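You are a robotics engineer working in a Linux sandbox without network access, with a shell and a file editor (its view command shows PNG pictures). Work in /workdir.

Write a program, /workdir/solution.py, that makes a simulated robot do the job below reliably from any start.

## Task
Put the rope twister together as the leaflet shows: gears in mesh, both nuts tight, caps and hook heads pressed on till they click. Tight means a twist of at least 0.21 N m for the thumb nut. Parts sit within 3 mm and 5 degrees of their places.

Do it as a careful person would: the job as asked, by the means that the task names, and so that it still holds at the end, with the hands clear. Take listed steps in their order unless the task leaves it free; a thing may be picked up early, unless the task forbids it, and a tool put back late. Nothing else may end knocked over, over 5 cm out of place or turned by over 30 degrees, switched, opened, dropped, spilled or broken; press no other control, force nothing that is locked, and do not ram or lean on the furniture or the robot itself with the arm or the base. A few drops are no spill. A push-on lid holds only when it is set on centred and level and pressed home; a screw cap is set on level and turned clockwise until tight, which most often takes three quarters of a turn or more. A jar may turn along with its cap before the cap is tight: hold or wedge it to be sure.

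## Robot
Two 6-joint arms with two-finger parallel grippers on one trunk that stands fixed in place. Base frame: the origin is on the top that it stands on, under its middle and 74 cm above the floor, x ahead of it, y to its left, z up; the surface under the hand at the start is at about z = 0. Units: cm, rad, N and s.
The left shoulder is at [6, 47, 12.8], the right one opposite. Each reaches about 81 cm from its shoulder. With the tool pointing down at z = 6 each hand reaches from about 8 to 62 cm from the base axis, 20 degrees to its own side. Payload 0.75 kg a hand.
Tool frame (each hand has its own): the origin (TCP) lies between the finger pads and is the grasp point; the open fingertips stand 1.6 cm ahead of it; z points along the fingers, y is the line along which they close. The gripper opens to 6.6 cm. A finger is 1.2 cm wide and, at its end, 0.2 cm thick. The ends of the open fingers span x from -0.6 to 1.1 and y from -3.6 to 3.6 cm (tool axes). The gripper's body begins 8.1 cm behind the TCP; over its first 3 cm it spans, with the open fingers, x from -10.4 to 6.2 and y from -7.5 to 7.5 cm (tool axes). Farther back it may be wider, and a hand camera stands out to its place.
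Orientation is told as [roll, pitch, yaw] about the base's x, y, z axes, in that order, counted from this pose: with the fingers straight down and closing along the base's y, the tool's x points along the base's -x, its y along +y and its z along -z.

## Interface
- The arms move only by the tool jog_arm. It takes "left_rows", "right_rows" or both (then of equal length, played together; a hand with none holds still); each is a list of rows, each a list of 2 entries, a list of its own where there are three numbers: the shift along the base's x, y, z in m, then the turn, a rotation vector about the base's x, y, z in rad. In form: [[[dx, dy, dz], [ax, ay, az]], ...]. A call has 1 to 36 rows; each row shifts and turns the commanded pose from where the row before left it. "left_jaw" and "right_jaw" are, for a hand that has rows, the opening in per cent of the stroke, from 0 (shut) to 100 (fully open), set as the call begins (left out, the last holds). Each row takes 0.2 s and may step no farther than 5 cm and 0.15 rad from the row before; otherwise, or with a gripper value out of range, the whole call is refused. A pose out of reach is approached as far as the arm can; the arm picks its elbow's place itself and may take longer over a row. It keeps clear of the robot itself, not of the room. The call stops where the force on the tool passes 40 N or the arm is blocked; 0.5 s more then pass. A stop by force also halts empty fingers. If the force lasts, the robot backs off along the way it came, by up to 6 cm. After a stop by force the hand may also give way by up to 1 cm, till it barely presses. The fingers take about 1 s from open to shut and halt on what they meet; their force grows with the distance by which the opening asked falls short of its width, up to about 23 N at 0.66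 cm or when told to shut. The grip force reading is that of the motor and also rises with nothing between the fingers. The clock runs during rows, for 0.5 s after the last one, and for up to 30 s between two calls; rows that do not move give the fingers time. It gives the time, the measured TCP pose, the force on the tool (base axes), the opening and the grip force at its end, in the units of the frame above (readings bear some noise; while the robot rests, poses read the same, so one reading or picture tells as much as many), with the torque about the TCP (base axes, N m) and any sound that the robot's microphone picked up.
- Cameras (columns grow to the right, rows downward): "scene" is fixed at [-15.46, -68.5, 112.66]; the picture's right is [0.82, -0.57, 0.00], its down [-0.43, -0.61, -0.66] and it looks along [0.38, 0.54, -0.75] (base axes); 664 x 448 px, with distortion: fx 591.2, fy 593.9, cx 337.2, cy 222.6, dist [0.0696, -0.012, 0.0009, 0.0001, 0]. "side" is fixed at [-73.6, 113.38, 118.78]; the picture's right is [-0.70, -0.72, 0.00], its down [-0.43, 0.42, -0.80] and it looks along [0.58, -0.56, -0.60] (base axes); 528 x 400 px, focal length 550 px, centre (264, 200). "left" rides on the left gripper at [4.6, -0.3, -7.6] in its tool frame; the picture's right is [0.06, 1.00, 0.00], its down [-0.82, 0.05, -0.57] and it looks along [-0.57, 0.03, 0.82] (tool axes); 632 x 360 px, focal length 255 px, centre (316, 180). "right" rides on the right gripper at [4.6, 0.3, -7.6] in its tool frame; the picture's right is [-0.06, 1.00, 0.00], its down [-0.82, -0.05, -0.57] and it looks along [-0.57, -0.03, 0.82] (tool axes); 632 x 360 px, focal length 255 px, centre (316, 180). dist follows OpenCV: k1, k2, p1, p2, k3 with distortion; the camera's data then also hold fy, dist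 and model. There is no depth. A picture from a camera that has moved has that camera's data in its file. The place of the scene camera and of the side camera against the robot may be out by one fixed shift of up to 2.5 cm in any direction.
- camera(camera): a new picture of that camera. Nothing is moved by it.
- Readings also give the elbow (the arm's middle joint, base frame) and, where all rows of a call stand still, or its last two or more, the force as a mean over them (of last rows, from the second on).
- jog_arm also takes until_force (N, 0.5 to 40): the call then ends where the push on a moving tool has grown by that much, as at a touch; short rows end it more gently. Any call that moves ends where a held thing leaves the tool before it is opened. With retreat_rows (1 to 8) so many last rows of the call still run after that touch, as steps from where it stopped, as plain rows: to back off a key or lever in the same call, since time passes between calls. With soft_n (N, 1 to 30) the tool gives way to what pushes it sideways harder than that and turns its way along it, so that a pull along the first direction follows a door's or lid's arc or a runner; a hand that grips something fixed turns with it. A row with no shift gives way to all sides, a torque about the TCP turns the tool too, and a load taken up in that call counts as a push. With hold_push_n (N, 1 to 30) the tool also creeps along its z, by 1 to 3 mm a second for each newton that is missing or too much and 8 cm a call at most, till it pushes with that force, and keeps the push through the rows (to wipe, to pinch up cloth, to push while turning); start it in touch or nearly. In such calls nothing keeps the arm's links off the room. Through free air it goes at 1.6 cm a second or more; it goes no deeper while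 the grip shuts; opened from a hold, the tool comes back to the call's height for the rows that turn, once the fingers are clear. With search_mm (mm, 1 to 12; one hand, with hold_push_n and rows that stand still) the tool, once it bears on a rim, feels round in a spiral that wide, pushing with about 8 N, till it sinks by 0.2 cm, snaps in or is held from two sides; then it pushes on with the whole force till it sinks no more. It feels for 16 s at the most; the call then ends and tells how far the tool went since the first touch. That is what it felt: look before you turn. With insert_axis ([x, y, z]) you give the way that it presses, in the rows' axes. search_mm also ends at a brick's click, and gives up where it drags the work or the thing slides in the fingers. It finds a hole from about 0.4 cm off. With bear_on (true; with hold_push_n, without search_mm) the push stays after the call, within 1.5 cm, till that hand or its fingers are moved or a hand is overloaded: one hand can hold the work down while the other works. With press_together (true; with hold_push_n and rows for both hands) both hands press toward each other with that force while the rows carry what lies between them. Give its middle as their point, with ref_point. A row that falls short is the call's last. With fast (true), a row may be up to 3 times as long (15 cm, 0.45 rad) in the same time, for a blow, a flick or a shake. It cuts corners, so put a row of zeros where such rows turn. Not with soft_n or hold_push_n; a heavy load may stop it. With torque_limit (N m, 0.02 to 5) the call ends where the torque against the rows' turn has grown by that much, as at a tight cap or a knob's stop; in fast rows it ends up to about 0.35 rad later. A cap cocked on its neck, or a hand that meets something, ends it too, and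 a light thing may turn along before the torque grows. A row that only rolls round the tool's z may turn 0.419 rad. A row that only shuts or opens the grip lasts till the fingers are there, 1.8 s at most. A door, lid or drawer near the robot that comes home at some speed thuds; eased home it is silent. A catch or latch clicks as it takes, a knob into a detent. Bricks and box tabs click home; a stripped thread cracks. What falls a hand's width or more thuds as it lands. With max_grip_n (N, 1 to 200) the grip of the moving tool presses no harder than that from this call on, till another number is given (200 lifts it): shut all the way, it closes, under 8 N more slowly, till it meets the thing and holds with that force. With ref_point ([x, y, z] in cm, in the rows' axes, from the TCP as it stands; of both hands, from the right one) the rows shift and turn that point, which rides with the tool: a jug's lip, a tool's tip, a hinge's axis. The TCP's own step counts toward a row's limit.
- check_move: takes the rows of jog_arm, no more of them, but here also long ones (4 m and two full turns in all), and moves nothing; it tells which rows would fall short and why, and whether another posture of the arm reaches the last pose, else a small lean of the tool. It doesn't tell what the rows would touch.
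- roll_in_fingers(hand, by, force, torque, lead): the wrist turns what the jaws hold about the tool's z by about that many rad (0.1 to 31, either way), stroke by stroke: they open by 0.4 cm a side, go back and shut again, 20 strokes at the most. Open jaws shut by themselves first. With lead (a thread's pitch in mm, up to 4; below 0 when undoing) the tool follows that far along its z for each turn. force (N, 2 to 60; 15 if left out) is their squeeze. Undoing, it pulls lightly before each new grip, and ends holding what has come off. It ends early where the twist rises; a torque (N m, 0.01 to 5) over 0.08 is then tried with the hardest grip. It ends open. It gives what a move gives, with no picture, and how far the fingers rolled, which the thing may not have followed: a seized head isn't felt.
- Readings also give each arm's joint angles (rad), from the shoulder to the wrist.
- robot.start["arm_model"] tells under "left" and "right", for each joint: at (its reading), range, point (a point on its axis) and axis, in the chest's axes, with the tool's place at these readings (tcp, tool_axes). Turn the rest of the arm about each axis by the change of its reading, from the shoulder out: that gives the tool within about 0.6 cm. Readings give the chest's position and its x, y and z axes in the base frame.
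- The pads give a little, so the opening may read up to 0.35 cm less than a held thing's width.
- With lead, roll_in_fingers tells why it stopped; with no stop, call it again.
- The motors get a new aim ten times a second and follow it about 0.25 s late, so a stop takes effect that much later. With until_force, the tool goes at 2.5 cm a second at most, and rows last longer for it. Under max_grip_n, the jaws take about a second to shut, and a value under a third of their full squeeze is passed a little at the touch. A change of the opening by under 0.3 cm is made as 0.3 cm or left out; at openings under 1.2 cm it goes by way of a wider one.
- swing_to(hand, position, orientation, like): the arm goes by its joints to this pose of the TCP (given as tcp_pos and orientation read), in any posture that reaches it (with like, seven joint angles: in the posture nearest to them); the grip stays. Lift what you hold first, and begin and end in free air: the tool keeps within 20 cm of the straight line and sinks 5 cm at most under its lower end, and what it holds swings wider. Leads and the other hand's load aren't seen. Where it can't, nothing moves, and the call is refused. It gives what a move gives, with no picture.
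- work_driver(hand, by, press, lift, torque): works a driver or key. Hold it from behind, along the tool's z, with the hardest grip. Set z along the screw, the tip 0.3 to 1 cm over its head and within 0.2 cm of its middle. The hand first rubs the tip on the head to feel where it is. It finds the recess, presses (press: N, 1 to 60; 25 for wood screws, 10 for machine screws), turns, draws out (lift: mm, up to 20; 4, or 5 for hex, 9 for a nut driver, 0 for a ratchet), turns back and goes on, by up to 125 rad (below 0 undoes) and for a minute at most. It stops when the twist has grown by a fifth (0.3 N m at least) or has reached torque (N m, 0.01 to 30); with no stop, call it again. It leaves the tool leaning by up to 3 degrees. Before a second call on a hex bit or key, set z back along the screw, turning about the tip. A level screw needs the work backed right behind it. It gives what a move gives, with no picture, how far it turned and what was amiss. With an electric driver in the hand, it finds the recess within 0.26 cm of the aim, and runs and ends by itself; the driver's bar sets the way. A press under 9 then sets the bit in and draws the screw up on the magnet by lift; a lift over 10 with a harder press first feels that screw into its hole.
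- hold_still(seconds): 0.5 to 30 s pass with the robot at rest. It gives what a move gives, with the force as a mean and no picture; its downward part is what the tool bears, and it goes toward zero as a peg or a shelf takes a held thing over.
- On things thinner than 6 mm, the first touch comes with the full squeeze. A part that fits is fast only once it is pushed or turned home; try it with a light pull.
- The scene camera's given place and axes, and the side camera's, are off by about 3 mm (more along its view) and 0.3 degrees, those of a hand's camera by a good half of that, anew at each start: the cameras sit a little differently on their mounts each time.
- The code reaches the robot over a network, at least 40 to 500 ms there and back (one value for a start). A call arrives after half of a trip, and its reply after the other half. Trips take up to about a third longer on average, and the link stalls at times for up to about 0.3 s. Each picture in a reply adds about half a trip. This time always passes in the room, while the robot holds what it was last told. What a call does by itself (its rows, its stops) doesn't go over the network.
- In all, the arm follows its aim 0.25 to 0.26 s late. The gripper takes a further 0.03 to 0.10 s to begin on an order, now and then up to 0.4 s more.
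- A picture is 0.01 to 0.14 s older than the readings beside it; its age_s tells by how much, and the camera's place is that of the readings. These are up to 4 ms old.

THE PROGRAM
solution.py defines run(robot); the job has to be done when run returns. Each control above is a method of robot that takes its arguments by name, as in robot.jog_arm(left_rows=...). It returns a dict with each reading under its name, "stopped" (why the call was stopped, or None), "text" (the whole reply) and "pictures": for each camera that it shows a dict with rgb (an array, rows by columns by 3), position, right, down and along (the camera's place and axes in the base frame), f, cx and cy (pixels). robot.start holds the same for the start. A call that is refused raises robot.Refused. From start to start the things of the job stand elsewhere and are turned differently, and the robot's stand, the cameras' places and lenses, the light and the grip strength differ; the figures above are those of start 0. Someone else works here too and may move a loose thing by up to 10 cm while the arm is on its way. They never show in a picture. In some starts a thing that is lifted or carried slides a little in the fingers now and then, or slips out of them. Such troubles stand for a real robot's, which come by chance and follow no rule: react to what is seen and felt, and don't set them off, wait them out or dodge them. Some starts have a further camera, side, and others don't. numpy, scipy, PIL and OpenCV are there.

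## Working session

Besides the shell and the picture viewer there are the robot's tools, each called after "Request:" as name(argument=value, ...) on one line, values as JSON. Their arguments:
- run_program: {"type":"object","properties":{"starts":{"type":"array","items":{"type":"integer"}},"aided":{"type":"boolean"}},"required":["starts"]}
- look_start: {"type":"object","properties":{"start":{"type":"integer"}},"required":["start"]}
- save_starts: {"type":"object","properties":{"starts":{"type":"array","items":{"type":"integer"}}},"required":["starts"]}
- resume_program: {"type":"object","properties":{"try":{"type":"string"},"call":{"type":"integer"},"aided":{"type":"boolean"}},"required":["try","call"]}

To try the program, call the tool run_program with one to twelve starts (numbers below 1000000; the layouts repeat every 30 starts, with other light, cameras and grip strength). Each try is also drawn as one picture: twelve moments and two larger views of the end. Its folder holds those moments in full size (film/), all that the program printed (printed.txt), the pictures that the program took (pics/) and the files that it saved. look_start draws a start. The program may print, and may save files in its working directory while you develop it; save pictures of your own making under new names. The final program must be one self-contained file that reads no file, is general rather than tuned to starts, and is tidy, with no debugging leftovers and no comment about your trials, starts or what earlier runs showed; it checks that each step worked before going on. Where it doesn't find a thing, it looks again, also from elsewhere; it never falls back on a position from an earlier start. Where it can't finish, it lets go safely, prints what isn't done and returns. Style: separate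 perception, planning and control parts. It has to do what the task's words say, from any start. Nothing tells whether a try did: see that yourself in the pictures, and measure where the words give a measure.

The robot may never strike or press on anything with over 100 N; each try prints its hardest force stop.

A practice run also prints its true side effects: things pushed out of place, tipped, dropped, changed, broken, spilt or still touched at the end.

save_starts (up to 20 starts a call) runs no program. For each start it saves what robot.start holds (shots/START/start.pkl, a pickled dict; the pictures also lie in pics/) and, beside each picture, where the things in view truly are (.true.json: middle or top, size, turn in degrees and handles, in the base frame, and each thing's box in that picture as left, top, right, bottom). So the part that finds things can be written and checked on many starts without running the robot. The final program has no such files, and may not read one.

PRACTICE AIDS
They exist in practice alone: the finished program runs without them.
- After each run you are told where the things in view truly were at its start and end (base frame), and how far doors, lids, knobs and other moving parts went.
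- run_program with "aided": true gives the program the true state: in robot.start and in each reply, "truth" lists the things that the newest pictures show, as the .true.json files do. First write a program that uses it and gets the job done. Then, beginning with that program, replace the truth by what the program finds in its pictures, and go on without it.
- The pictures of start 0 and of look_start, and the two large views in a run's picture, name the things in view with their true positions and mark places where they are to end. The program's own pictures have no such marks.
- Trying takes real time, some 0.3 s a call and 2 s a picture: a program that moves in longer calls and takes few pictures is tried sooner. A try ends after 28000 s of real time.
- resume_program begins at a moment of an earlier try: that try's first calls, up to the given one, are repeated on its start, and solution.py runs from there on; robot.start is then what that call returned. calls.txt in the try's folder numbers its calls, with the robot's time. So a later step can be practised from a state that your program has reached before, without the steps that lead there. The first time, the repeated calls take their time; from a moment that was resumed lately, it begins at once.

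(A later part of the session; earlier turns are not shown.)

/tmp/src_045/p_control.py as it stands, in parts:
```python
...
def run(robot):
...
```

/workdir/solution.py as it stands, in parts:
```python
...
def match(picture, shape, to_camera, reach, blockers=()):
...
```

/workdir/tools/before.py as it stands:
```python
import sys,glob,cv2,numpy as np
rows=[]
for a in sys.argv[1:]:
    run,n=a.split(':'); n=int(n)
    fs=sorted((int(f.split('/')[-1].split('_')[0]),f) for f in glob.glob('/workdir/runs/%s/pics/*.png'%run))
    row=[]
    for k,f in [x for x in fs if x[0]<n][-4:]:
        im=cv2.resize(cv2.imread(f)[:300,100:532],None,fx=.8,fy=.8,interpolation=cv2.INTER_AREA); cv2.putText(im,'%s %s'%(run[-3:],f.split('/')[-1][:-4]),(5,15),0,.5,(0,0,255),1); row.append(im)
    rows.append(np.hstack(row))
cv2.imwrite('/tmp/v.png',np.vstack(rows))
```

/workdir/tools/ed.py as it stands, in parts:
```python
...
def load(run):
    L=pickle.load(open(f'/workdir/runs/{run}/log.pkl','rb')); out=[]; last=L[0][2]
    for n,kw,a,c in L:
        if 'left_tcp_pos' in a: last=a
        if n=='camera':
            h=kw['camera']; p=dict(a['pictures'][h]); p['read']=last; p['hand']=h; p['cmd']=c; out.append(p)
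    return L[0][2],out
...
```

View /tmp/v1.png

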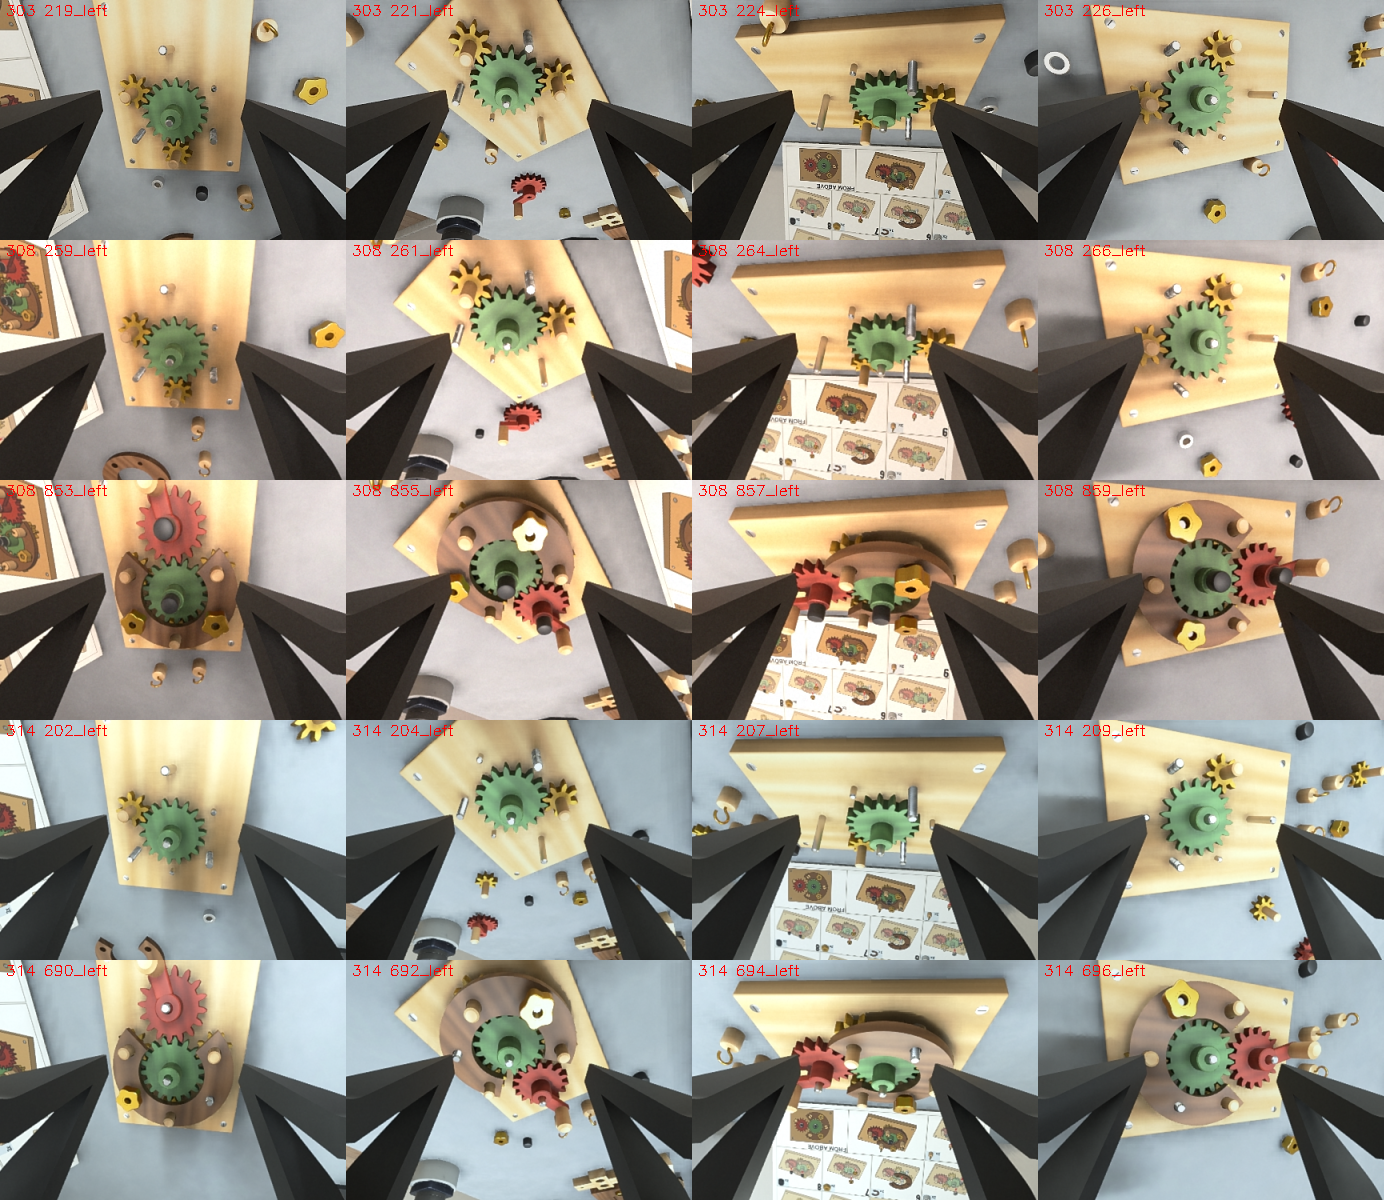

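View /tmp/v.png

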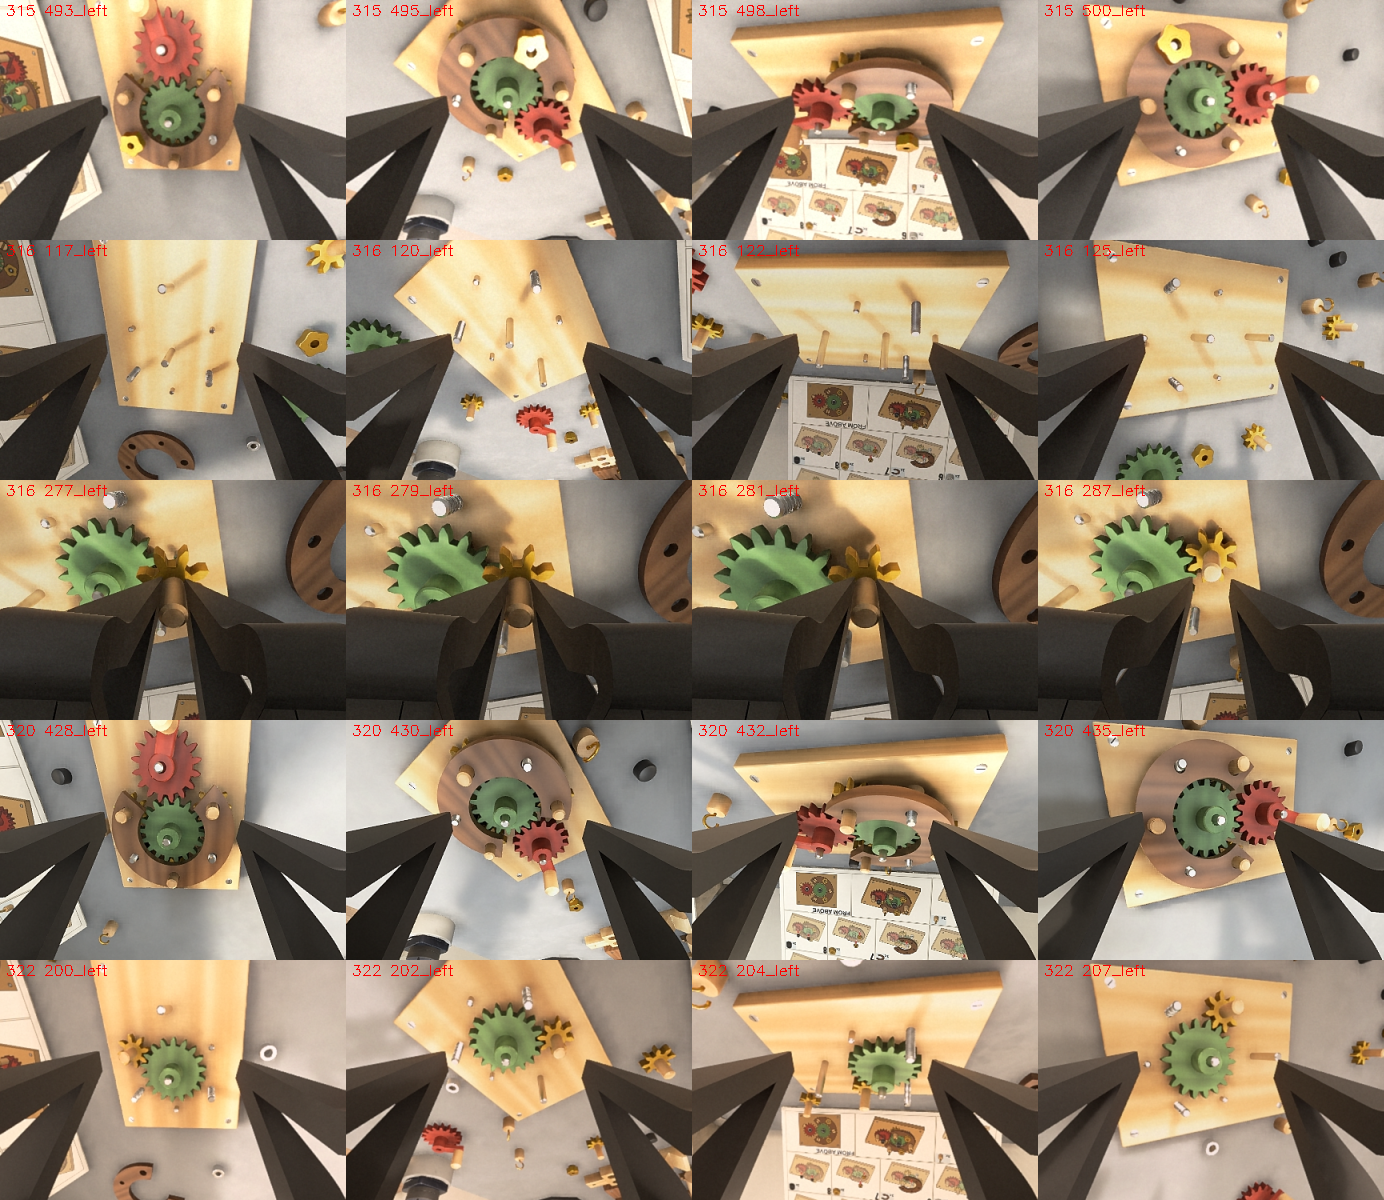

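```bash
cd /workdir && sed -i 's/\[-4:\]/[-8:-5]/; s/fx=.8,fy=.8/fx=.62,fy=.62/; s/\[:300,100:532\]/[:280,120:512]/' tools/before.py && python3 tools/before.py 045_start303:229 045_start308:269 045_start308:862 046_start314:213 046_start314:699; cp /tmp/v.png /tmp/v1.png; python3 tools/before.py 046_start315:503 046_start316:129 046_start320:438 046_start322:210 046_start316:291; python3 -c "
import cv2,numpy as np
cv2.imwrite('/tmp/v.png',np.hstack([cv2.imread('/tmp/v1.png'),cv2.imread('/tmp/v.png')]))"
```

```text
(no output)
```

View /tmp/v.png

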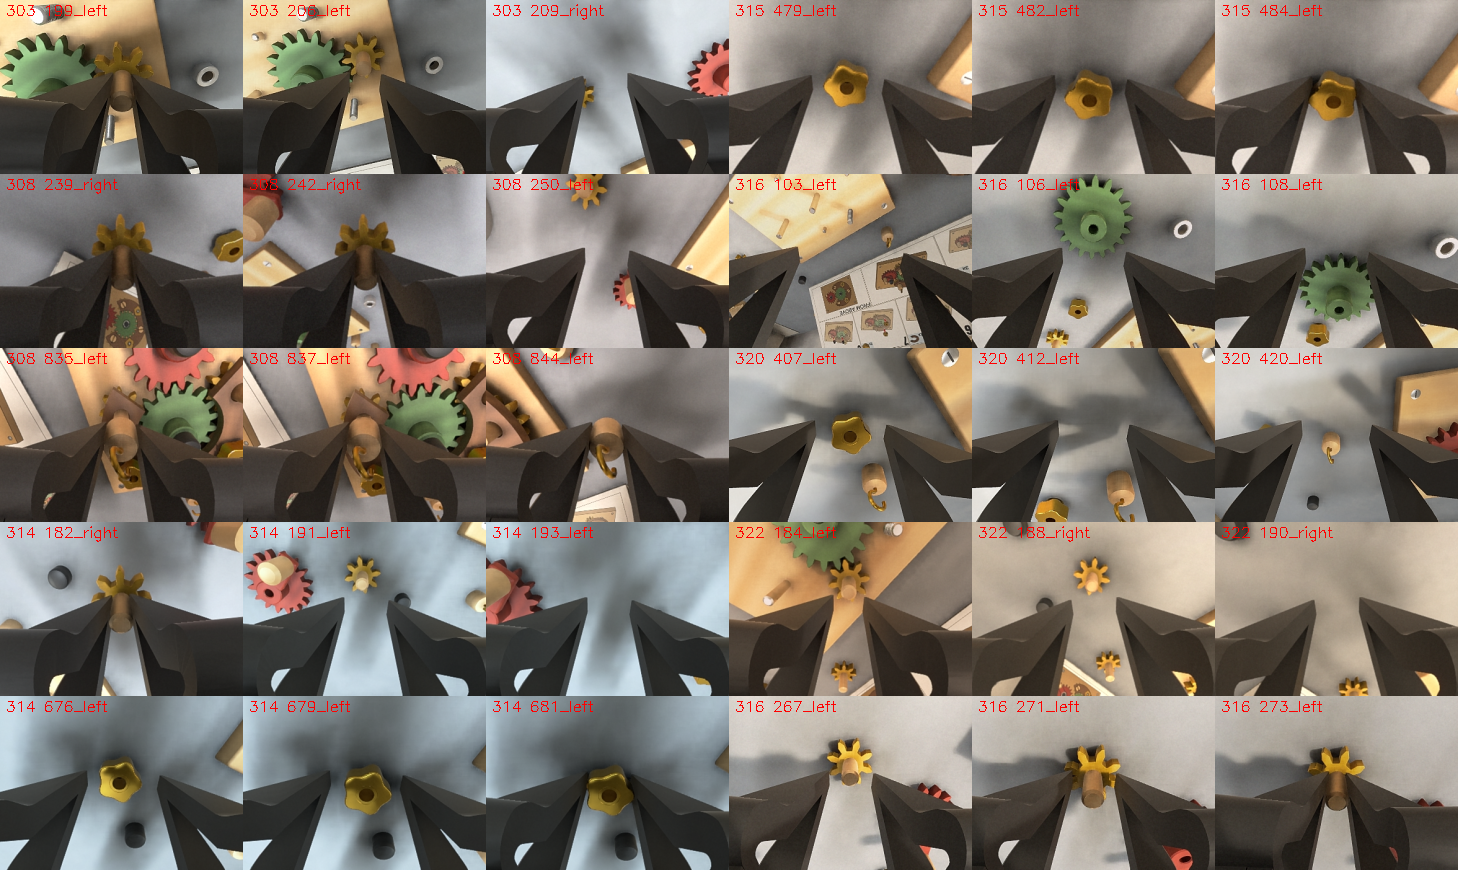

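```bash
cd /workdir && sed -n '483,492p' runs/046_start315/calls.txt | tr '\n' ';'; echo; sed -n '815,845p' runs/045_start308/calls.txt | cut -d' ' -f1,4 | tr '\n' ';'; echo; python3 - <<'E'
import glob,cv2,numpy as np
def pics(run): return sorted((int(f.split('/')[-1].split('_')[0]),f) for f in glob.glob('/workdir/runs/%s/pics/*.png'%run))
def tile(run,f):
    im=cv2.resize(cv2.imread(f)[:280,120:512],None,fx=.62,fy=.62,interpolation=cv2.INTER_AREA); cv2.putText(im,'%s %s'%(run[-3:],f.split('/')[-1][:-4]),(5,15),0,.5,(0,0,255),1); return im
r1=[tile('045_start308',f) for k,f in pics('045_start308') if k<838][-6:]
p=[(k,f) for k,f in pics('046_start315') if 262<k<345]
r2=[tile('046_start315',f) for k,f in p[::2][:12]]
cv2.imwrite('/tmp/v.png',np.vstack([np.hstack(r1),np.hstack(r2[:6]),np.hstack(r2[6:12])]))
E
```

```text
483 848.6 s camera;484 851.1 s jog_arm;485 851.2 s camera;486 860.1 s jog_arm;487 860.2 s camera;488 865.3 s jog_arm;489 865.4 s camera;490 872.7 s jog_arm;491 872.7 s camera;492 878.0 s jog_arm;
815 camera;816 jog_arm;817 camera;818 jog_arm;819 camera;820 jog_arm;821 camera;822 jog_arm;823 camera;824 jog_arm;825 camera;826 jog_arm;827 camera;828 jog_arm;829 camera;830 jog_arm;831 camera;832 jog_arm;833 camera;834 jog_arm;835 camera;836 jog_arm;837 camera;838 jog_arm;839 camera;840 jog_arm;841 camera;842 jog_arm;843 camera;844 jog_arm;845 camera;
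```

View /tmp/v.png

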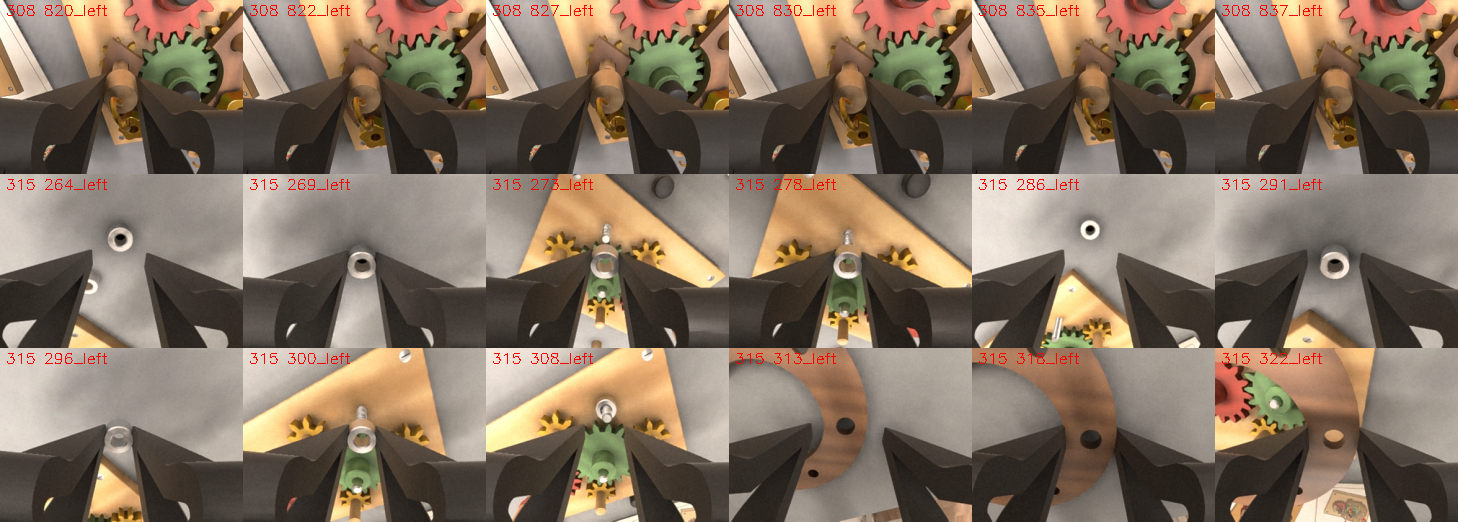

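Request:
run_program(starts=[324,325,326,327,328,329])

```text
start 324: the program ran to its end; ended at 2182 s after 1042 calls; force stops 0; side effects: none; picture: runs/047_start324/film.png
truly, at the start (base frame, cm): centre gear middle [16.9, 12.2, 1.7], turned -94.0 degrees; crank gear middle [21.6, -6.2, 3.2], turned 115.0 degrees; horseshoe plate middle [41.0, 35.7, 0.5], turned -56.0 degrees; small gear middle [34.8, -2.5, 2.0], turned 110.0 degrees; small gear middle [49.4, -17.0, 2.0], turned -142.0 degrees; small gear middle [42.4, -10.0, 2.0], turned 26.0 degrees; plate spacer middle [13.5, 33.4, 0.7], turned -154.0 degrees; plate spacer middle [17.0, 37.6, 0.7], turned -128.0 degrees; hook head middle [47.3, 13.5, 2.1], turned 84.0 degrees; hook head middle [24.9, 27.6, 2.1], turned -168.0 degrees; hook head middle [23.0, 19.7, 2.1], turned -149.0 degrees; thumb nut middle [8.1, 5.0, 0.9], turned 154.0 degrees; axle cap middle [41.5, -3.2, 0.8], turned -72.0 degrees; thumb nut middle [35.0, -17.9, 0.9], turned 169.0 degrees; axle cap middle [22.3, 1.9, 0.8], turned -175.0 degrees; dowel blank middle [47.0, -52.7, 2.8], turned -90.0 degrees
truly, at the end (base frame, cm): centre gear middle [34.5, 14.8, 3.5], turned -26.0 degrees; crank gear middle [34.5, 7.6, 5.0], turned -84.0 degrees; horseshoe plate middle [34.5, 15.7, 3.6], turned -91.0 degrees; small gear middle [39.0, 12.1, 3.8], turned -109.0 degrees; small gear middle [30.0, 12.2, 3.8], turned -46.0 degrees; small gear middle [34.5, 20.0, 3.8], turned 104.0 degrees; hook head middle [30.0, 12.2, 6.6], turned 146.0 degrees; hook head middle [38.9, 12.2, 6.6], turned -168.0 degrees; hook head middle [34.5, 20.0, 6.6], turned -147.0 degrees; thumb nut middle [30.0, 17.3, 5.0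], turned -99.0 degrees; axle cap middle [34.5, 8.0, 6.1], turned -43.0 degrees; thumb nut middle [39.0, 17.3, 5.0], turned -80.0 degrees; axle cap middle [34.5, 14.8, 6.1], turned -73.0 degrees; guide bridge middle [31.5, -30.8, 1.1], turned -90.0 degrees; grooved backer middle [44.5, -31.0, 1.5], turned -90.0 degrees; dowel blank middle [47.0, -52.7, 2.8], turned -90.0 degrees

start 325: the program ran to its end; ended at 3139 s after 1321 calls; force stops 4, the hardest at 44 N; side effects: none; picture: runs/047_start325/film.png
truly, at the start (base frame, cm): centre gear middle [20.5, 21.6, 1.7], turned -77.0 degrees; crank gear middle [18.1, 5.4, 3.2], turned -48.0 degrees; horseshoe plate middle [41.7, 33.9, 0.5], turned -82.0 degrees; small gear middle [23.1, -7.8, 2.0], turned -24.0 degrees; small gear middle [55.7, -15.5, 2.0], turned -121.0 degrees; small gear middle [37.1, -15.2, 2.0], turned -1.0 degrees; plate spacer middle [37.4, 44.0, 0.7], turned -84.0 degrees; plate spacer middle [20.3, 32.0, 0.7], turned -145.0 degrees; hook head middle [27.5, 37.0, 2.1], turned -92.0 degrees; hook head middle [29.7, 30.8, 2.1], turned 41.0 degrees; hook head middle [29.9, 42.6, 2.1], turned 130.0 degrees; thumb nut middle [27.6, -13.8, 0.9], turned 27.0 degrees; axle cap middle [31.5, -7.2, 0.8], turned -45.0 degrees; thumb nut middle [46.7, 7.0, 0.9], turned -15.0 degrees; axle cap middle [46.3, 0.5, 0.8], turned -125.0 degrees; dowel blank middle [47.0, -52.7, 2.8], turned -90.0 degrees
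truly, at the end (base frame, cm): centre gear middle [34.5, 14.7, 3.5], turned -80.0 degrees; crank gear middle [34.5, 7.6, 5.0], turned -91.0 degrees; horseshoe plate middle [34.4, 15.7, 3.6], turned -90.0 degrees; small gear middle [39.0, 12.1, 3.8], turned 154.0 degrees; small gear middle [30.0, 12.1, 3.8], turned -59.0 degrees; small gear middle [34.5, 19.9, 3.8], turned 90.0 degrees; plate spacer middle [30.0, 17.4, 2.4], turned -113.0 degrees; plate spacer middle [38.9, 17.3, 2.4], turned 111.0 degrees; hook head middle [27.5, 37.0, 2.1], turned -92.0 degrees; hook head middle [39.0, 12.1, 6.6], turned -1.0 degrees; hook head middle [34.5, 19.9, 6.6], turned 112.0 degrees; thumb nut middle [30.0, 17.3, 5.0], turned 127.0 degrees; axle cap middle [34.5, 14.7, 6.1], turned -29.0 degrees; thumb nut middle [39.0, 17.3, 5.0], turned 177.0 degrees; axle cap middle [34.5, 7.9, 6.1], turned -76.0 degrees; guide bridge middle [31.5, -30.8, 1.1], turned -90.0 degrees
Stopped: the left arm was stopped on its way. Not fitted: hook head.

start 326: the program ran to its end; ended at 1370 s after 804 calls; force stops 0; side effects: none; picture: runs/047_start326/film.png
truly, at the start (base frame, cm): centre gear middle [10.7, 22.3, 1.7], turned -116.0 degrees; crank gear middle [22.6, -7.0, 3.2], turned 96.0 degrees; horseshoe plate middle [47.4, 44.6, 0.5], turned -91.0 degrees; small gear middle [24.7, 12.5, 2.0], turned -158.0 degrees; small gear middle [48.1, -12.9, 2.0], turned -144.0 degrees; small gear middle [17.0, 6.8, 2.0], turned 5.0 degrees; plate spacer middle [16.5, 36.8, 0.7], turned -33.0 degrees; plate spacer middle [35.8, 28.0, 0.7], turned -123.0 degrees; hook head middle [26.0, 31.9, 2.1], turned 15.0 degrees; hook head middle [45.6, 5.4, 2.1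], turned -51.0 degrees; hook head middle [33.9, 38.8, 2.1], turned -158.0 degrees; thumb nut middle [30.5, -20.0, 0.9], turned 169.0 degrees; axle cap middle [39.1, -4.7, 0.8], turned 156.0 degrees; thumb nut middle [38.3, -14.5, 0.9], turned -26.0 degrees; axle cap middle [34.1, 1.2, 0.8], turned -3.0 degrees; dowel blank middle [47.0, -52.7, 2.8], turned -90.0 degrees
truly, at the end (base frame, cm): centre gear middle [34.5, 14.8, 3.5], turned -138.0 degrees; crank gear middle [34.6, 7.6, 5.0], turned -72.0 degrees; horseshoe plate middle [34.4, 15.6, 3.6], turned -90.0 degrees; small gear middle [34.5, 19.9, 3.8], turned 172.0 degrees; small gear middle [30.0, 12.1, 3.8], turned -102.0 degrees; small gear middle [39.0, 12.1, 3.8], turned 56.0 degrees; plate spacer middle [30.0, 17.4, 2.4], turned -19.0 degrees; plate spacer middle [39.0, 17.4, 2.4], turned 116.0 degrees; hook head middle [34.5, 19.9, 6.6], turned 15.0 degrees; hook head middle [29.9, 12.1, 6.6], turned -68.0 degrees; hook head middle [39.0, 12.1, 6.6], turned 144.0 degrees; thumb nut middle [39.0, 17.3, 5.0], turned -10.0 degrees; axle cap middle [34.5, 14.8, 6.1], turned 171.0 degrees; thumb nut middle [30.0, 17.3, 5.0], turned 161.0 degrees; axle cap middle [34.5, 7.9, 6.1], turned -3.0 degrees; guide bridge middle [31.5, -30.8, 1.1], turned -90.0 degrees

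start 327: the program ran to its end; ended at 1613 s after 915 calls; force stops 0; side effects: none; picture: runs/047_start327/film.png
truly, at the start (base frame, cm): centre gear middle [9.6, 31.1, 1.7], turned -4.0 degrees; crank gear middle [36.3, -6.9, 3.2], turned 155.0 degrees; horseshoe plate middle [42.6, 33.4, 0.5], turned 175.0 degrees; small gear middle [50.7, -8.5, 2.0], turned -24.0 degrees; small gear middle [45.2, -16.1, 2.0], turned 97.0 degrees; small gear middle [30.1, -21.8, 2.0], turned 106.0 degrees; plate spacer middle [25.3, 32.0, 0.7], turned -61.0 degrees; plate spacer middle [29.1, 38.2, 0.7], turned 101.0 degrees; hook head middle [32.9, 30.4, 2.1], turned -150.0 degrees; hook head middle [20.4, 44.1, 2.1], turned -74.0 degrees; hook head middle [41.1, -22.0, 2.1], turned -104.0 degrees; thumb nut middle [19.1, 3.2, 0.9], turned -159.0 degrees; axle cap middle [45.3, -6.3, 0.8], turned 177.0 degrees; thumb nut middle [50.2, -21.8, 0.9], turned -107.0 degrees; axle cap middle [16.9, -1.7, 0.8], turned 168.0 degrees; dowel blank middle [47.0, -52.7, 2.8], turned -90.0 degrees
truly, at the end (base frame, cm): centre gear middle [34.5, 14.7, 3.5], turned 59.0 degrees; crank gear middle [34.5, 7.6, 5.0], turned -89.0 degrees; horseshoe plate middle [34.5, 15.8, 3.6], turned -90.0 degrees; small gear middle [30.0, 12.2, 3.8], turned 31.0 degrees; small gear middle [34.5, 20.0, 3.8], turned 142.0 degrees; small gear middle [39.0, 12.2, 3.8], turned 158.0 degrees; plate spacer middle [30.0, 17.4, 2.4], turned -60.0 degrees; plate spacer middle [38.9, 17.4, 2.4], turned -35.0 degrees; hook head middle [39.0, 12.2, 6.6], turned -114.0 degrees; hook head middle [29.9, 12.2, 6.6], turned -136.0 degrees; hook head middle [34.5, 20.0, 6.6], turned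 -25.0 degrees; thumb nut middle [39.0, 17.3, 5.0], turned -10.0 degrees; axle cap middle [34.5, 8.0, 6.1], turned -154.0 degrees; thumb nut middle [30.0, 17.3, 5.0], turned -167.0 degrees; axle cap middle [34.5, 14.8, 6.1], turned -116.0 degrees; guide bridge middle [31.5, -30.8, 1.1], turned -90.0 degrees

start 328: the program ran to its end; ended at 1358 s after 786 calls; force stops 0; side effects: none; picture: runs/047_start328/film.png
truly, at the start (base frame, cm): centre gear middle [18.1, 10.1, 1.7], turned -48.0 degrees; crank gear middle [26.9, -20.0, 3.2], turned -2.0 degrees; horseshoe plate middle [38.1, 46.5, 0.5], turned -117.0 degrees; small gear middle [36.6, -17.9, 2.0], turned -161.0 degrees; small gear middle [29.0, -3.5, 2.0], turned -149.0 degrees; small gear middle [20.3, -3.8, 2.0], turned 93.0 degrees; plate spacer middle [28.6, 28.8, 0.7], turned 167.0 degrees; plate spacer middle [44.1, 27.7, 0.7], turned 178.0 degrees; hook head middle [46.8, 16.1, 2.1], turned -96.0 degrees; hook head middle [15.6, 19.3, 2.1], turned -177.0 degrees; hook head middle [44.1, 35.3, 2.1], turned 104.0 degrees; thumb nut middle [38.3, -10.1, 0.9], turned 75.0 degrees; axle cap middle [47.4, -22.2, 0.8], turned 14.0 degrees; thumb nut middle [43.6, -3.5, 0.9], turned 157.0 degrees; axle cap middle [29.8, -11.2, 0.8], turned -145.0 degrees; rope twister leaflet middle [60.2, 12.6, 13.3], turned -91.0 degrees
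truly, at the end (base frame, cm): centre gear middle [34.5, 14.8, 3.5], turned -61.0 degrees; crank gear middle [34.5, 7.6, 5.0], turned -89.0 degrees; horseshoe plate middle [34.4, 15.7, 3.6], turned -90.0 degrees; small gear middle [30.0, 12.2, 3.8], turned -106.0 degrees; small gear middle [34.5, 19.9, 3.8], turned 6.0 degrees; small gear middle [39.0, 12.2, 3.8], turned 105.0 degrees; hook head middle [30.0, 12.2, 6.6], turned -23.0 degrees; hook head middle [39.0, 12.1, 6.6], turned 133.0 degrees; hook head middle [34.5, 20.0, 6.6], turned -13.0 degrees; thumb nut middle [39.0, 17.4, 5.0], turned 166.0 degrees; axle cap middle [34.5, 8.0, 6.1], turned 60.0 degrees; thumb nut middle [30.0, 17.4, 5.0], turned -124.0 degrees; axle cap middle [34.5, 14.8, 6.1], turned -70.0 degrees; guide bridge middle [31.5, -30.7, 1.1], turned -90.0 degrees; grooved backer middle [44.5, -31.0, 1.5], turned -90.0 degrees; dowel blank middle [47.0, -52.7, 2.8], turned -90.0 degrees

start 329: the program ran to its end; ended at 1583 s after 815 calls; force stops 0; side effects: none; picture: runs/047_start329/film.png
truly, at the start (base frame, cm): centre gear middle [12.5, 20.9, 1.7], turned -84.0 degrees; crank gear middle [18.8, -3.7, 3.2], turned 6.0 degrees; horseshoe plate middle [39.3, 44.0, 0.5], turned 16.0 degrees; small gear middle [56.0, -15.7, 2.0], turned 81.0 degrees; small gear middle [21.5, 17.9, 2.0], turned -159.0 degrees; small gear middle [37.8, -11.7, 2.0], turned -22.0 degrees; plate spacer middle [22.0, 45.8, 0.7], turned -122.0 degrees; plate spacer middle [33.4, 30.9, 0.7], turned 41.0 degrees; hook head middle [31.1, -5.4, 2.1], turned -61.0 degrees; hook head middle [22.8, 26.6, 2.1], turned 39.0 degrees; hook head middle [29.8, -12.0, 2.1], turned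 -135.0 degrees; thumb nut middle [14.8, -17.6, 0.9], turned -2.0 degrees; axle cap middle [42.1, 33.2, 0.8], turned -83.0 degrees; thumb nut middle [43.6, -12.1, 0.9], turned -14.0 degrees; axle cap middle [24.0, -10.5, 0.8], turned 72.0 degrees; dowel blank middle [47.0, -52.7, 2.8], turned -90.0 degrees
truly, at the end (base frame, cm): centre gear middle [34.5, 14.8, 3.5], turned -98.0 degrees; crank gear middle [34.6, 7.6, 5.0], turned -69.0 degrees; horseshoe plate middle [34.5, 15.6, 3.6], turned -91.0 degrees; small gear middle [30.0, 12.2, 3.8], turned 119.0 degrees; small gear middle [39.0, 12.1, 3.8], turned -166.0 degrees; small gear middle [34.5, 19.9, 3.8], turned 33.0 degrees; plate spacer middle [29.9, 17.3, 2.4], turned -152.0 degrees; plate spacer middle [39.0, 17.3, 2.4], turned -77.0 degrees; hook head middle [34.5, 19.9, 6.6], turned -145.0 degrees; hook head middle [39.0, 12.1, 6.6], turned -36.0 degrees; hook head middle [30.0, 12.2, 6.6], turned -147.0 degrees; thumb nut middle [39.0, 17.3, 5.0], turned 133.0 degrees; axle cap middle [34.5, 14.8, 6.1], turned 23.0 degrees; thumb nut middle [30.0, 17.4, 5.0], turned 163.0 degrees; axle cap middle [34.5, 8.0, 6.1], turned 57.0 degrees; guide bridge middle [31.5, -30.8, 1.1], turned -90.0 degrees
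```

```bash
cd /workdir
cmp solution.py fallback_045.py.txt && echo same; for d in runs/047_*; do echo -n "$(wc -c < $d/printed.txt) "; done; echo; python3 - <<'E'
import glob,re,itertools
for d in sorted(glob.glob('/workdir/runs/047_*')):
    fs=sorted((int(re.match(r'\d+',f.split('/')[-1])[0]),f.split('_')[-1][0]) for f in glob.glob(d+'/pics/*.png'))
    g=[(k,[n for n,_ in v]) for k,v in itertools.groupby(fs,key=lambda x:x[1])]
    print(d[-3:],len(fs),[(v[0],len(v)) for k,v in g if k=='r' and v[0]>45 and len(v)>=7])
E
```

```text
same
0 69 0 0 0 0 
324 355 [(413, 7), (677, 7), (749, 7)]
325 500 [(757, 7), (828, 7), (932, 7), (992, 7), (1106, 7), (1163, 7), (1221, 7), (1291, 7)]
326 254 []
327 295 [(126, 7)]
328 247 []
329 254 []
```

```bash
cd /workdir; python3 - <<'E'
import glob,json,numpy as np
fs=sorted((int(f.split('/')[-1].split('_')[0]),f) for f in glob.glob('/workdir/runs/047_start325/pics/*.json'))
prev=None; out=[]
for k,f in fs:
    if 700<k<835 or k>1280:
        j=json.load(open(f)); out.append('%d%s%s'%(k,f.split('_')[-1][0],np.round(j['position']).astype(int).tolist()))
print(' '.join(out).replace(', ',','))
print(json.load(open(fs[-1][1])).keys())
E
tail -3 runs/047_start325/calls.txt
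```

```text
704l[38,17,20] 718l[35,12,20] 720l[26,43,19] 722l[26,43,15] 725l[26,43,10] 727l[26,43,10] 729l[26,43,14] 731l[31,22,19] 733l[31,22,17] 735l[31,22,16] 737l[31,22,16] 742l[31,22,20] 753l[33,24,20] 757r[3,-6,33] 759r[19,-7,33] 761r[26,-7,31] 763r[36,-14,32] 765r[35,-25,26] 767r[36,-19,22] 769r[24,-20,28] 772l[23,28,29] 774l[38,18,30] 776l[23,16,33] 778l[17,22,29] 780l[29,55,32] 782l[40,51,32] 784l[28,44,31] 786l[13,30,31] 788l[25,31,26] 791l[20,30,23] 793l[22,18,23] 795l[34,34,20] 797l[8,27,14] 799l[27,33,21] 802r[18,3,21] 804r[26,12,18] 806r[9,10,16] 808r[30,8,13] 817l[29,20,25] 819l[31,8,25] 821l[42,24,21] 823l[17,17,15] 825l[36,23,22] 828r[6,-12,33] 830r[22,-12,33] 832r[28,-12,32] 834r[39,-18,32] 1282l[31,8,25] 1284l[42,24,22] 1286l[17,17,15] 1288l[36,23,22] 1291r[4,-12,33] 1293r[20,-12,33] 1295r[26,-12,32] 1297r[37,-18,32] 1299r[34,-28,26] 1301r[35,-23,23] 1303r[24,-24,28] 1306l[25,23,29] 1308l[40,11,30] 1310l[24,10,32] 1312l[19,16,28] 1314l[33,46,31] 1316l[42,45,32] 1318l[30,40,31] 1320l[16,25,31] 1322l[27,27,25] 1325r[18,3,21] 1327r[26,11,18] 1329r[9,10,18] 1331r[28,8,11] 1333r[16,19,18] 1336l[25,52,22] 1338l[37,50,23] 1341l[26,66,19] 1343l[23,40,13] 1345l[25,60,20] 1347l[31,3,22] 1349l[31,-9,22] 1351l[43,4,19] 1353l[26,-10,12] 1355l[44,-8,20] 1357l[24,-1,18] 1359l[22,-13,22] 1361l[36,-1,20] 1363l[16,-12,9] 1365l[33,-10,20] 1368r[48,-4,12] 1370r[41,10,20] 1373l[28,20,25] 1375l[31,8,25] 1377l[42,24,22] 1379l[17,17,16] 1381l[36,23,22] 1385l[67,41,19]
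dict_keys(['position', 'right', 'down', 'along', 'f', 'cx', 'cy', 'age_s'])
1319 3132.0 s jog_arm
1320 3133.9 s jog_arm
1321 3138.9 s jog_arm
```

View /workdir/runs/047_start325/film.png

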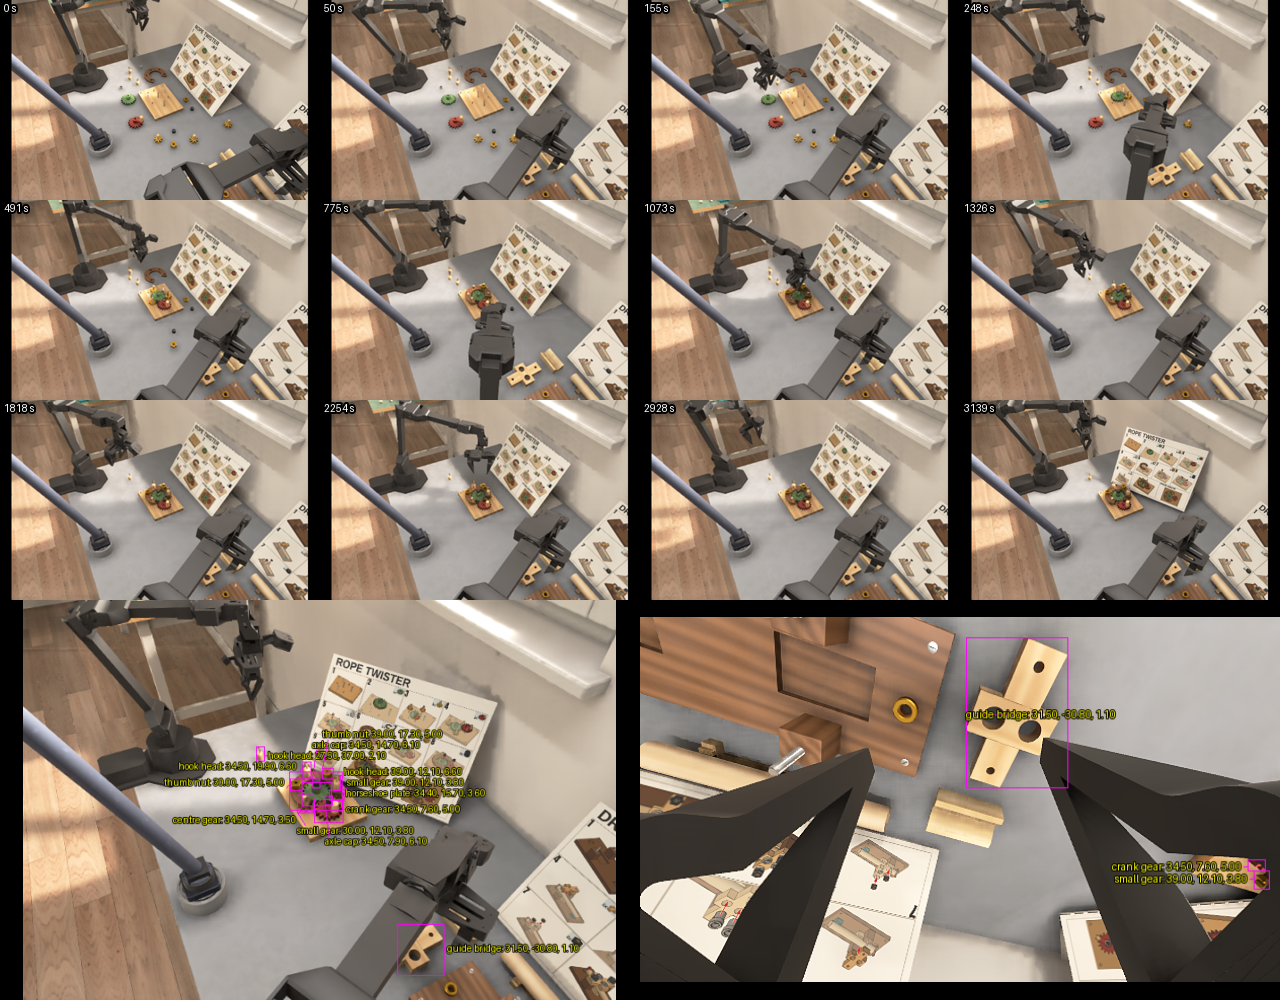

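```bash
cd /workdir && cat > /tmp/hk.py <<'E'
import glob,json,numpy as np,cv2,sys
run=sys.argv[1]; P=np.array(eval(sys.argv[2])); lo,hi=int(sys.argv[3]),int(sys.argv[4])
fs=sorted((int(f.split('/')[-1].split('_')[0]),f) for f in glob.glob('/workdir/runs/%s/pics/*.json'%run)); T=[]
for k,f in fs:
    if not lo<=k<=hi or 'scene' in f or 'side' in f: continue
    j=json.load(open(f)); d=P-j['position']; z=d@j['along']
    u,v=j['cx']+j['f']*(d@j['right'])/z,j['cy']+j['f']*(d@j['down'])/z
    if z>0 and 10<u<622 and 10<v<350:
        im=cv2.getRectSubPix(cv2.imread(f[:-4]+'png'),(90,90),(u,v)); im=cv2.resize(im,None,fx=2,fy=2,interpolation=cv2.INTER_CUBIC); cv2.putText(im,'%d z%d'%(k,z),(3,12),0,.45,(0,0,255),1); T.append(im)
T=T[:21]
while len(T)%7: T.append(T[0]*0)
cv2.imwrite('/tmp/v.png',np.vstack([np.hstack(T[i:i+7]) for i in range(0,len(T),7)]))
E
python3 /tmp/hk.py 047_start325 "[27.5,37,1.5]" 60 860; cat src/f_parts.py
```

```text
# ======================================================================================
# Perception: the parts that stand on the table
# ======================================================================================

class TableMap:
    """How little each spot of the table looks like bare table, as voted by several pictures."""

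    CELL, CORNER, SIZE = 0.25, np.array([-6.0, -36.0]), (332, 384)
    XY = CORNER + CELL * np.moveaxis(np.indices(SIZE), 0, -1)

    def __init__(self, pictures, base):
        self.on_base = self.inside(base, BASE_OUTLINE[0] - 0.3, BASE_OUTLINE[2] + 0.3)
        votes, self.seen = np.zeros(self.SIZE), np.zeros(self.SIZE)
        for picture in pictures:
            odd, weight = self.vote(picture)
            votes, self.seen = votes + odd * weight, self.seen + weight
        self.odd = (votes / (self.seen + 0.02)).astype(np.float32)

    @classmethod
    def inside(cls, frame, low, high):
        """Which cells lie in a rectangle that is given in a frame."""
        local = (cls.XY - frame[:2, 3]) @ frame[:2, :2]
        return np.all((local > low) & (local < high), axis=-1)

    @classmethod
    def within(cls, centre, radius):
        return np.linalg.norm(cls.XY - centre, axis=-1) < radius

    @classmethod
    def cells(cls, xy):
        index = np.rint(np.clip((xy - cls.CORNER) / cls.CELL, 0, np.array(cls.SIZE) - 1)).astype(int)
        return index[..., 0], index[..., 1]

    def vote(self, picture):
        points = np.c_[self.XY.reshape(-1, 2), np.full(self.on_base.size, 0.6)]
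        weight = picture.quality(points).reshape(self.SIZE)
        if np.sum(weight[~self.on_base] > 0.1) < 100:
            return 0.0, 0.0
        pixels = picture.pixels(points).reshape(*self.SIZE, 2)
        colour = np.log(picture.smooth + 15)
        light = colour.mean(axis=2)
        chroma = picture.sample(pixels, colour - light[..., None])
        chroma -= np.median(chroma[(weight > 0.1) & ~self.on_base], axis=0)
        levels = np.clip((light - 2.7) * 87, 0, 255).astype(np.uint8)
        contrast = cv2.morphologyEx(cv2.absdiff(levels, cv2.medianBlur(levels, 51)), cv2.MORPH_CLOSE, np.ones((5, 5)))
        odd = np.maximum(np.linalg.norm(chroma, axis=2) / 0.1, picture.sample(pixels, contrast) / 10) - 0.45
        return np.clip(odd, 0, 1), weight

    def contrast(self, within, around):
        """By how much the cells under one mask stand out from those under another, at each cell."""
        kernel = (within / within.sum() - around / around.sum()).astype(np.float32)
        return cv2.filter2D(self.odd, -1, kernel, borderType=cv2.BORDER_CONSTANT)

    def spots(self, inner, outer):
        """The middles of whatever looks like a ring or disc with these radii, clearest first."""
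        span = int((outer + 2.2) / self.CELL)
        radius = self.CELL * np.hypot(*np.mgrid[-span:span + 1, -span:span + 1])
        around = (radius > outer + 1.0) & (radius < outer + 2.0) | (radius < inner - 0.8)
        score = self.contrast((radius >= inner) & (radius <= outer), around)
        peaks = (score >= cv2.dilate(score, np.ones((span + 1,) * 2, np.uint8))) & (score > 0.3) & ~self.on_base
        return self.XY[peaks][np.argsort(-score[peaks])]

    def find_leaflet(self):
        """The frame at the middle of the leaflet's foot, with x pointing into it, or None."""
        span = int((LEAFLET_WIDTH / 2 + 4) / self.CELL)
        offsets = self.CELL * np.moveaxis(np.mgrid[-span:span + 1, -span:span + 1], 0, -1)
        found = []
        for yaw in np.linspace(-0.15, 0.15, 11):
            depth, aside = np.moveaxis(offsets @ turn(UP * yaw)[:2, :2], -1, 0)
            beyond = np.maximum(-depth, np.abs(aside) - LEAFLET_WIDTH / 2)
            near = depth < 6
            score = self.contrast(near & (beyond < 0.3) & (beyond > -0.7), near & (beyond > 1.2) & (beyond < 2.5))
            score[self.on_base] = 0
            found.append((score.max(), upright(*self.XY.reshape(-1, 2)[score.argmax()], 0, yaw)))
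        score, frame = max(found, key=lambda trial: trial[0])
        return frame if score > 0.45 else None


SIZE_CLASSES = (((3.7, 6.7), (HORSESHOE,)),
                ((0.0, 3.4), (CENTRE_GEAR, CRANK_GEAR)),
                ((0.0, 1.0), (SMALL_GEAR, NUT, HOOK, SPACER, CAP)))


def best_views(pictures, xy, radius, count):
    """The pictures that show most of a disc on the table best."""
    rim = np.c_[xy + polar(radius, np.arange(12) * np.pi / 6), np.ones(12)]
    qualities = [picture.quality(rim) for picture in pictures]
    merits = [q.mean() * np.mean(q > 0) ** 3 * (np.mean(q > 0) > 0.45) for q in qualities]
    return [pictures[i] for i in np.argsort(merits)[::-1][:count] if merits[i] > 0.02]


def has_tone(kind, picture, placed):
    """Whether the top of a part that stands there has its kind's colour."""
    angles = np.arange(16) * np.pi / 8
    top, table = (np.median(np.log(np.maximum(picture.sample(picture.pixels(apply(
        placed, np.c_[polar(radius, angles), np.full(16, z)]))[None])[0], 0) + 15), axis=0)
        for radius, z in ((0.36 * kind.width, kind.shape.height), (kind.shape.radius + 1.2, 0)))
    change = top - table
    return all(low < value < high for value, (low, high) in zip((change.mean(), change[0] - change[2]), kind.tone))


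def recognise(kinds, views, xy, blockers):
    """The score and the thing that explain best what stands near a spot."""
    def scored(kind, picture, guess, reach, yaws):
        found = search_near(kind, picture, guess, reach, yaws, blockers)
        if found is None:
            return 0.0, guess
        return found[0].support - 0.25 * (not has_tone(kind, picture, found[1])), found[1]

    first = [(*scored(kind, views[0], upright(*xy), 1.4, yaw_trials(kind)), kind) for kind in kinds]
    results = []
    for score, placed, kind in sorted(first, key=lambda trial: -trial[0])[:2]:
        standing = upright(*placed[:2, 3], 0, yaw_of(placed))
        others = [scored(kind, view, standing, 0.5, [0.0])[0] for view in views[1:] if score > 0.35]
        results.append((np.mean([score, max(others, default=score - 0.05)]), Thing(kind, standing)))
    return max(results, key=lambda result: result[0])


def find_parts(pictures, table, bench, wanted):
    """The parts that the pictures show standing on the table, as many of each kind as are wanted at most."""
    found = []
    for (inner, outer), kinds in SIZE_CLASSES:
        for xy in table.spots(inner, outer):
            sure = [thing.kind for score, thing in found if score > 0.8]
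            if all(sure.count(kind) >= wanted[kind] for kind in kinds):
                break
            views = best_views(pictures, xy, outer + 0.6, 3)
            if views and bench.is_free(xy) and not any(thing.covers(xy, 0.6) for _, thing in found):
                score, thing = recognise(kinds, views, xy, bench.blockers)
                if score > 0.66 and not any(other.covers(thing.xy, 0.6) for _, other in found):
                    found.append((score, thing))
    found.sort(key=lambda result: -result[0])
    return [thing for kind in KINDS for thing in [thing for _, thing in found if thing.kind is kind][:wanted[kind]]]
```

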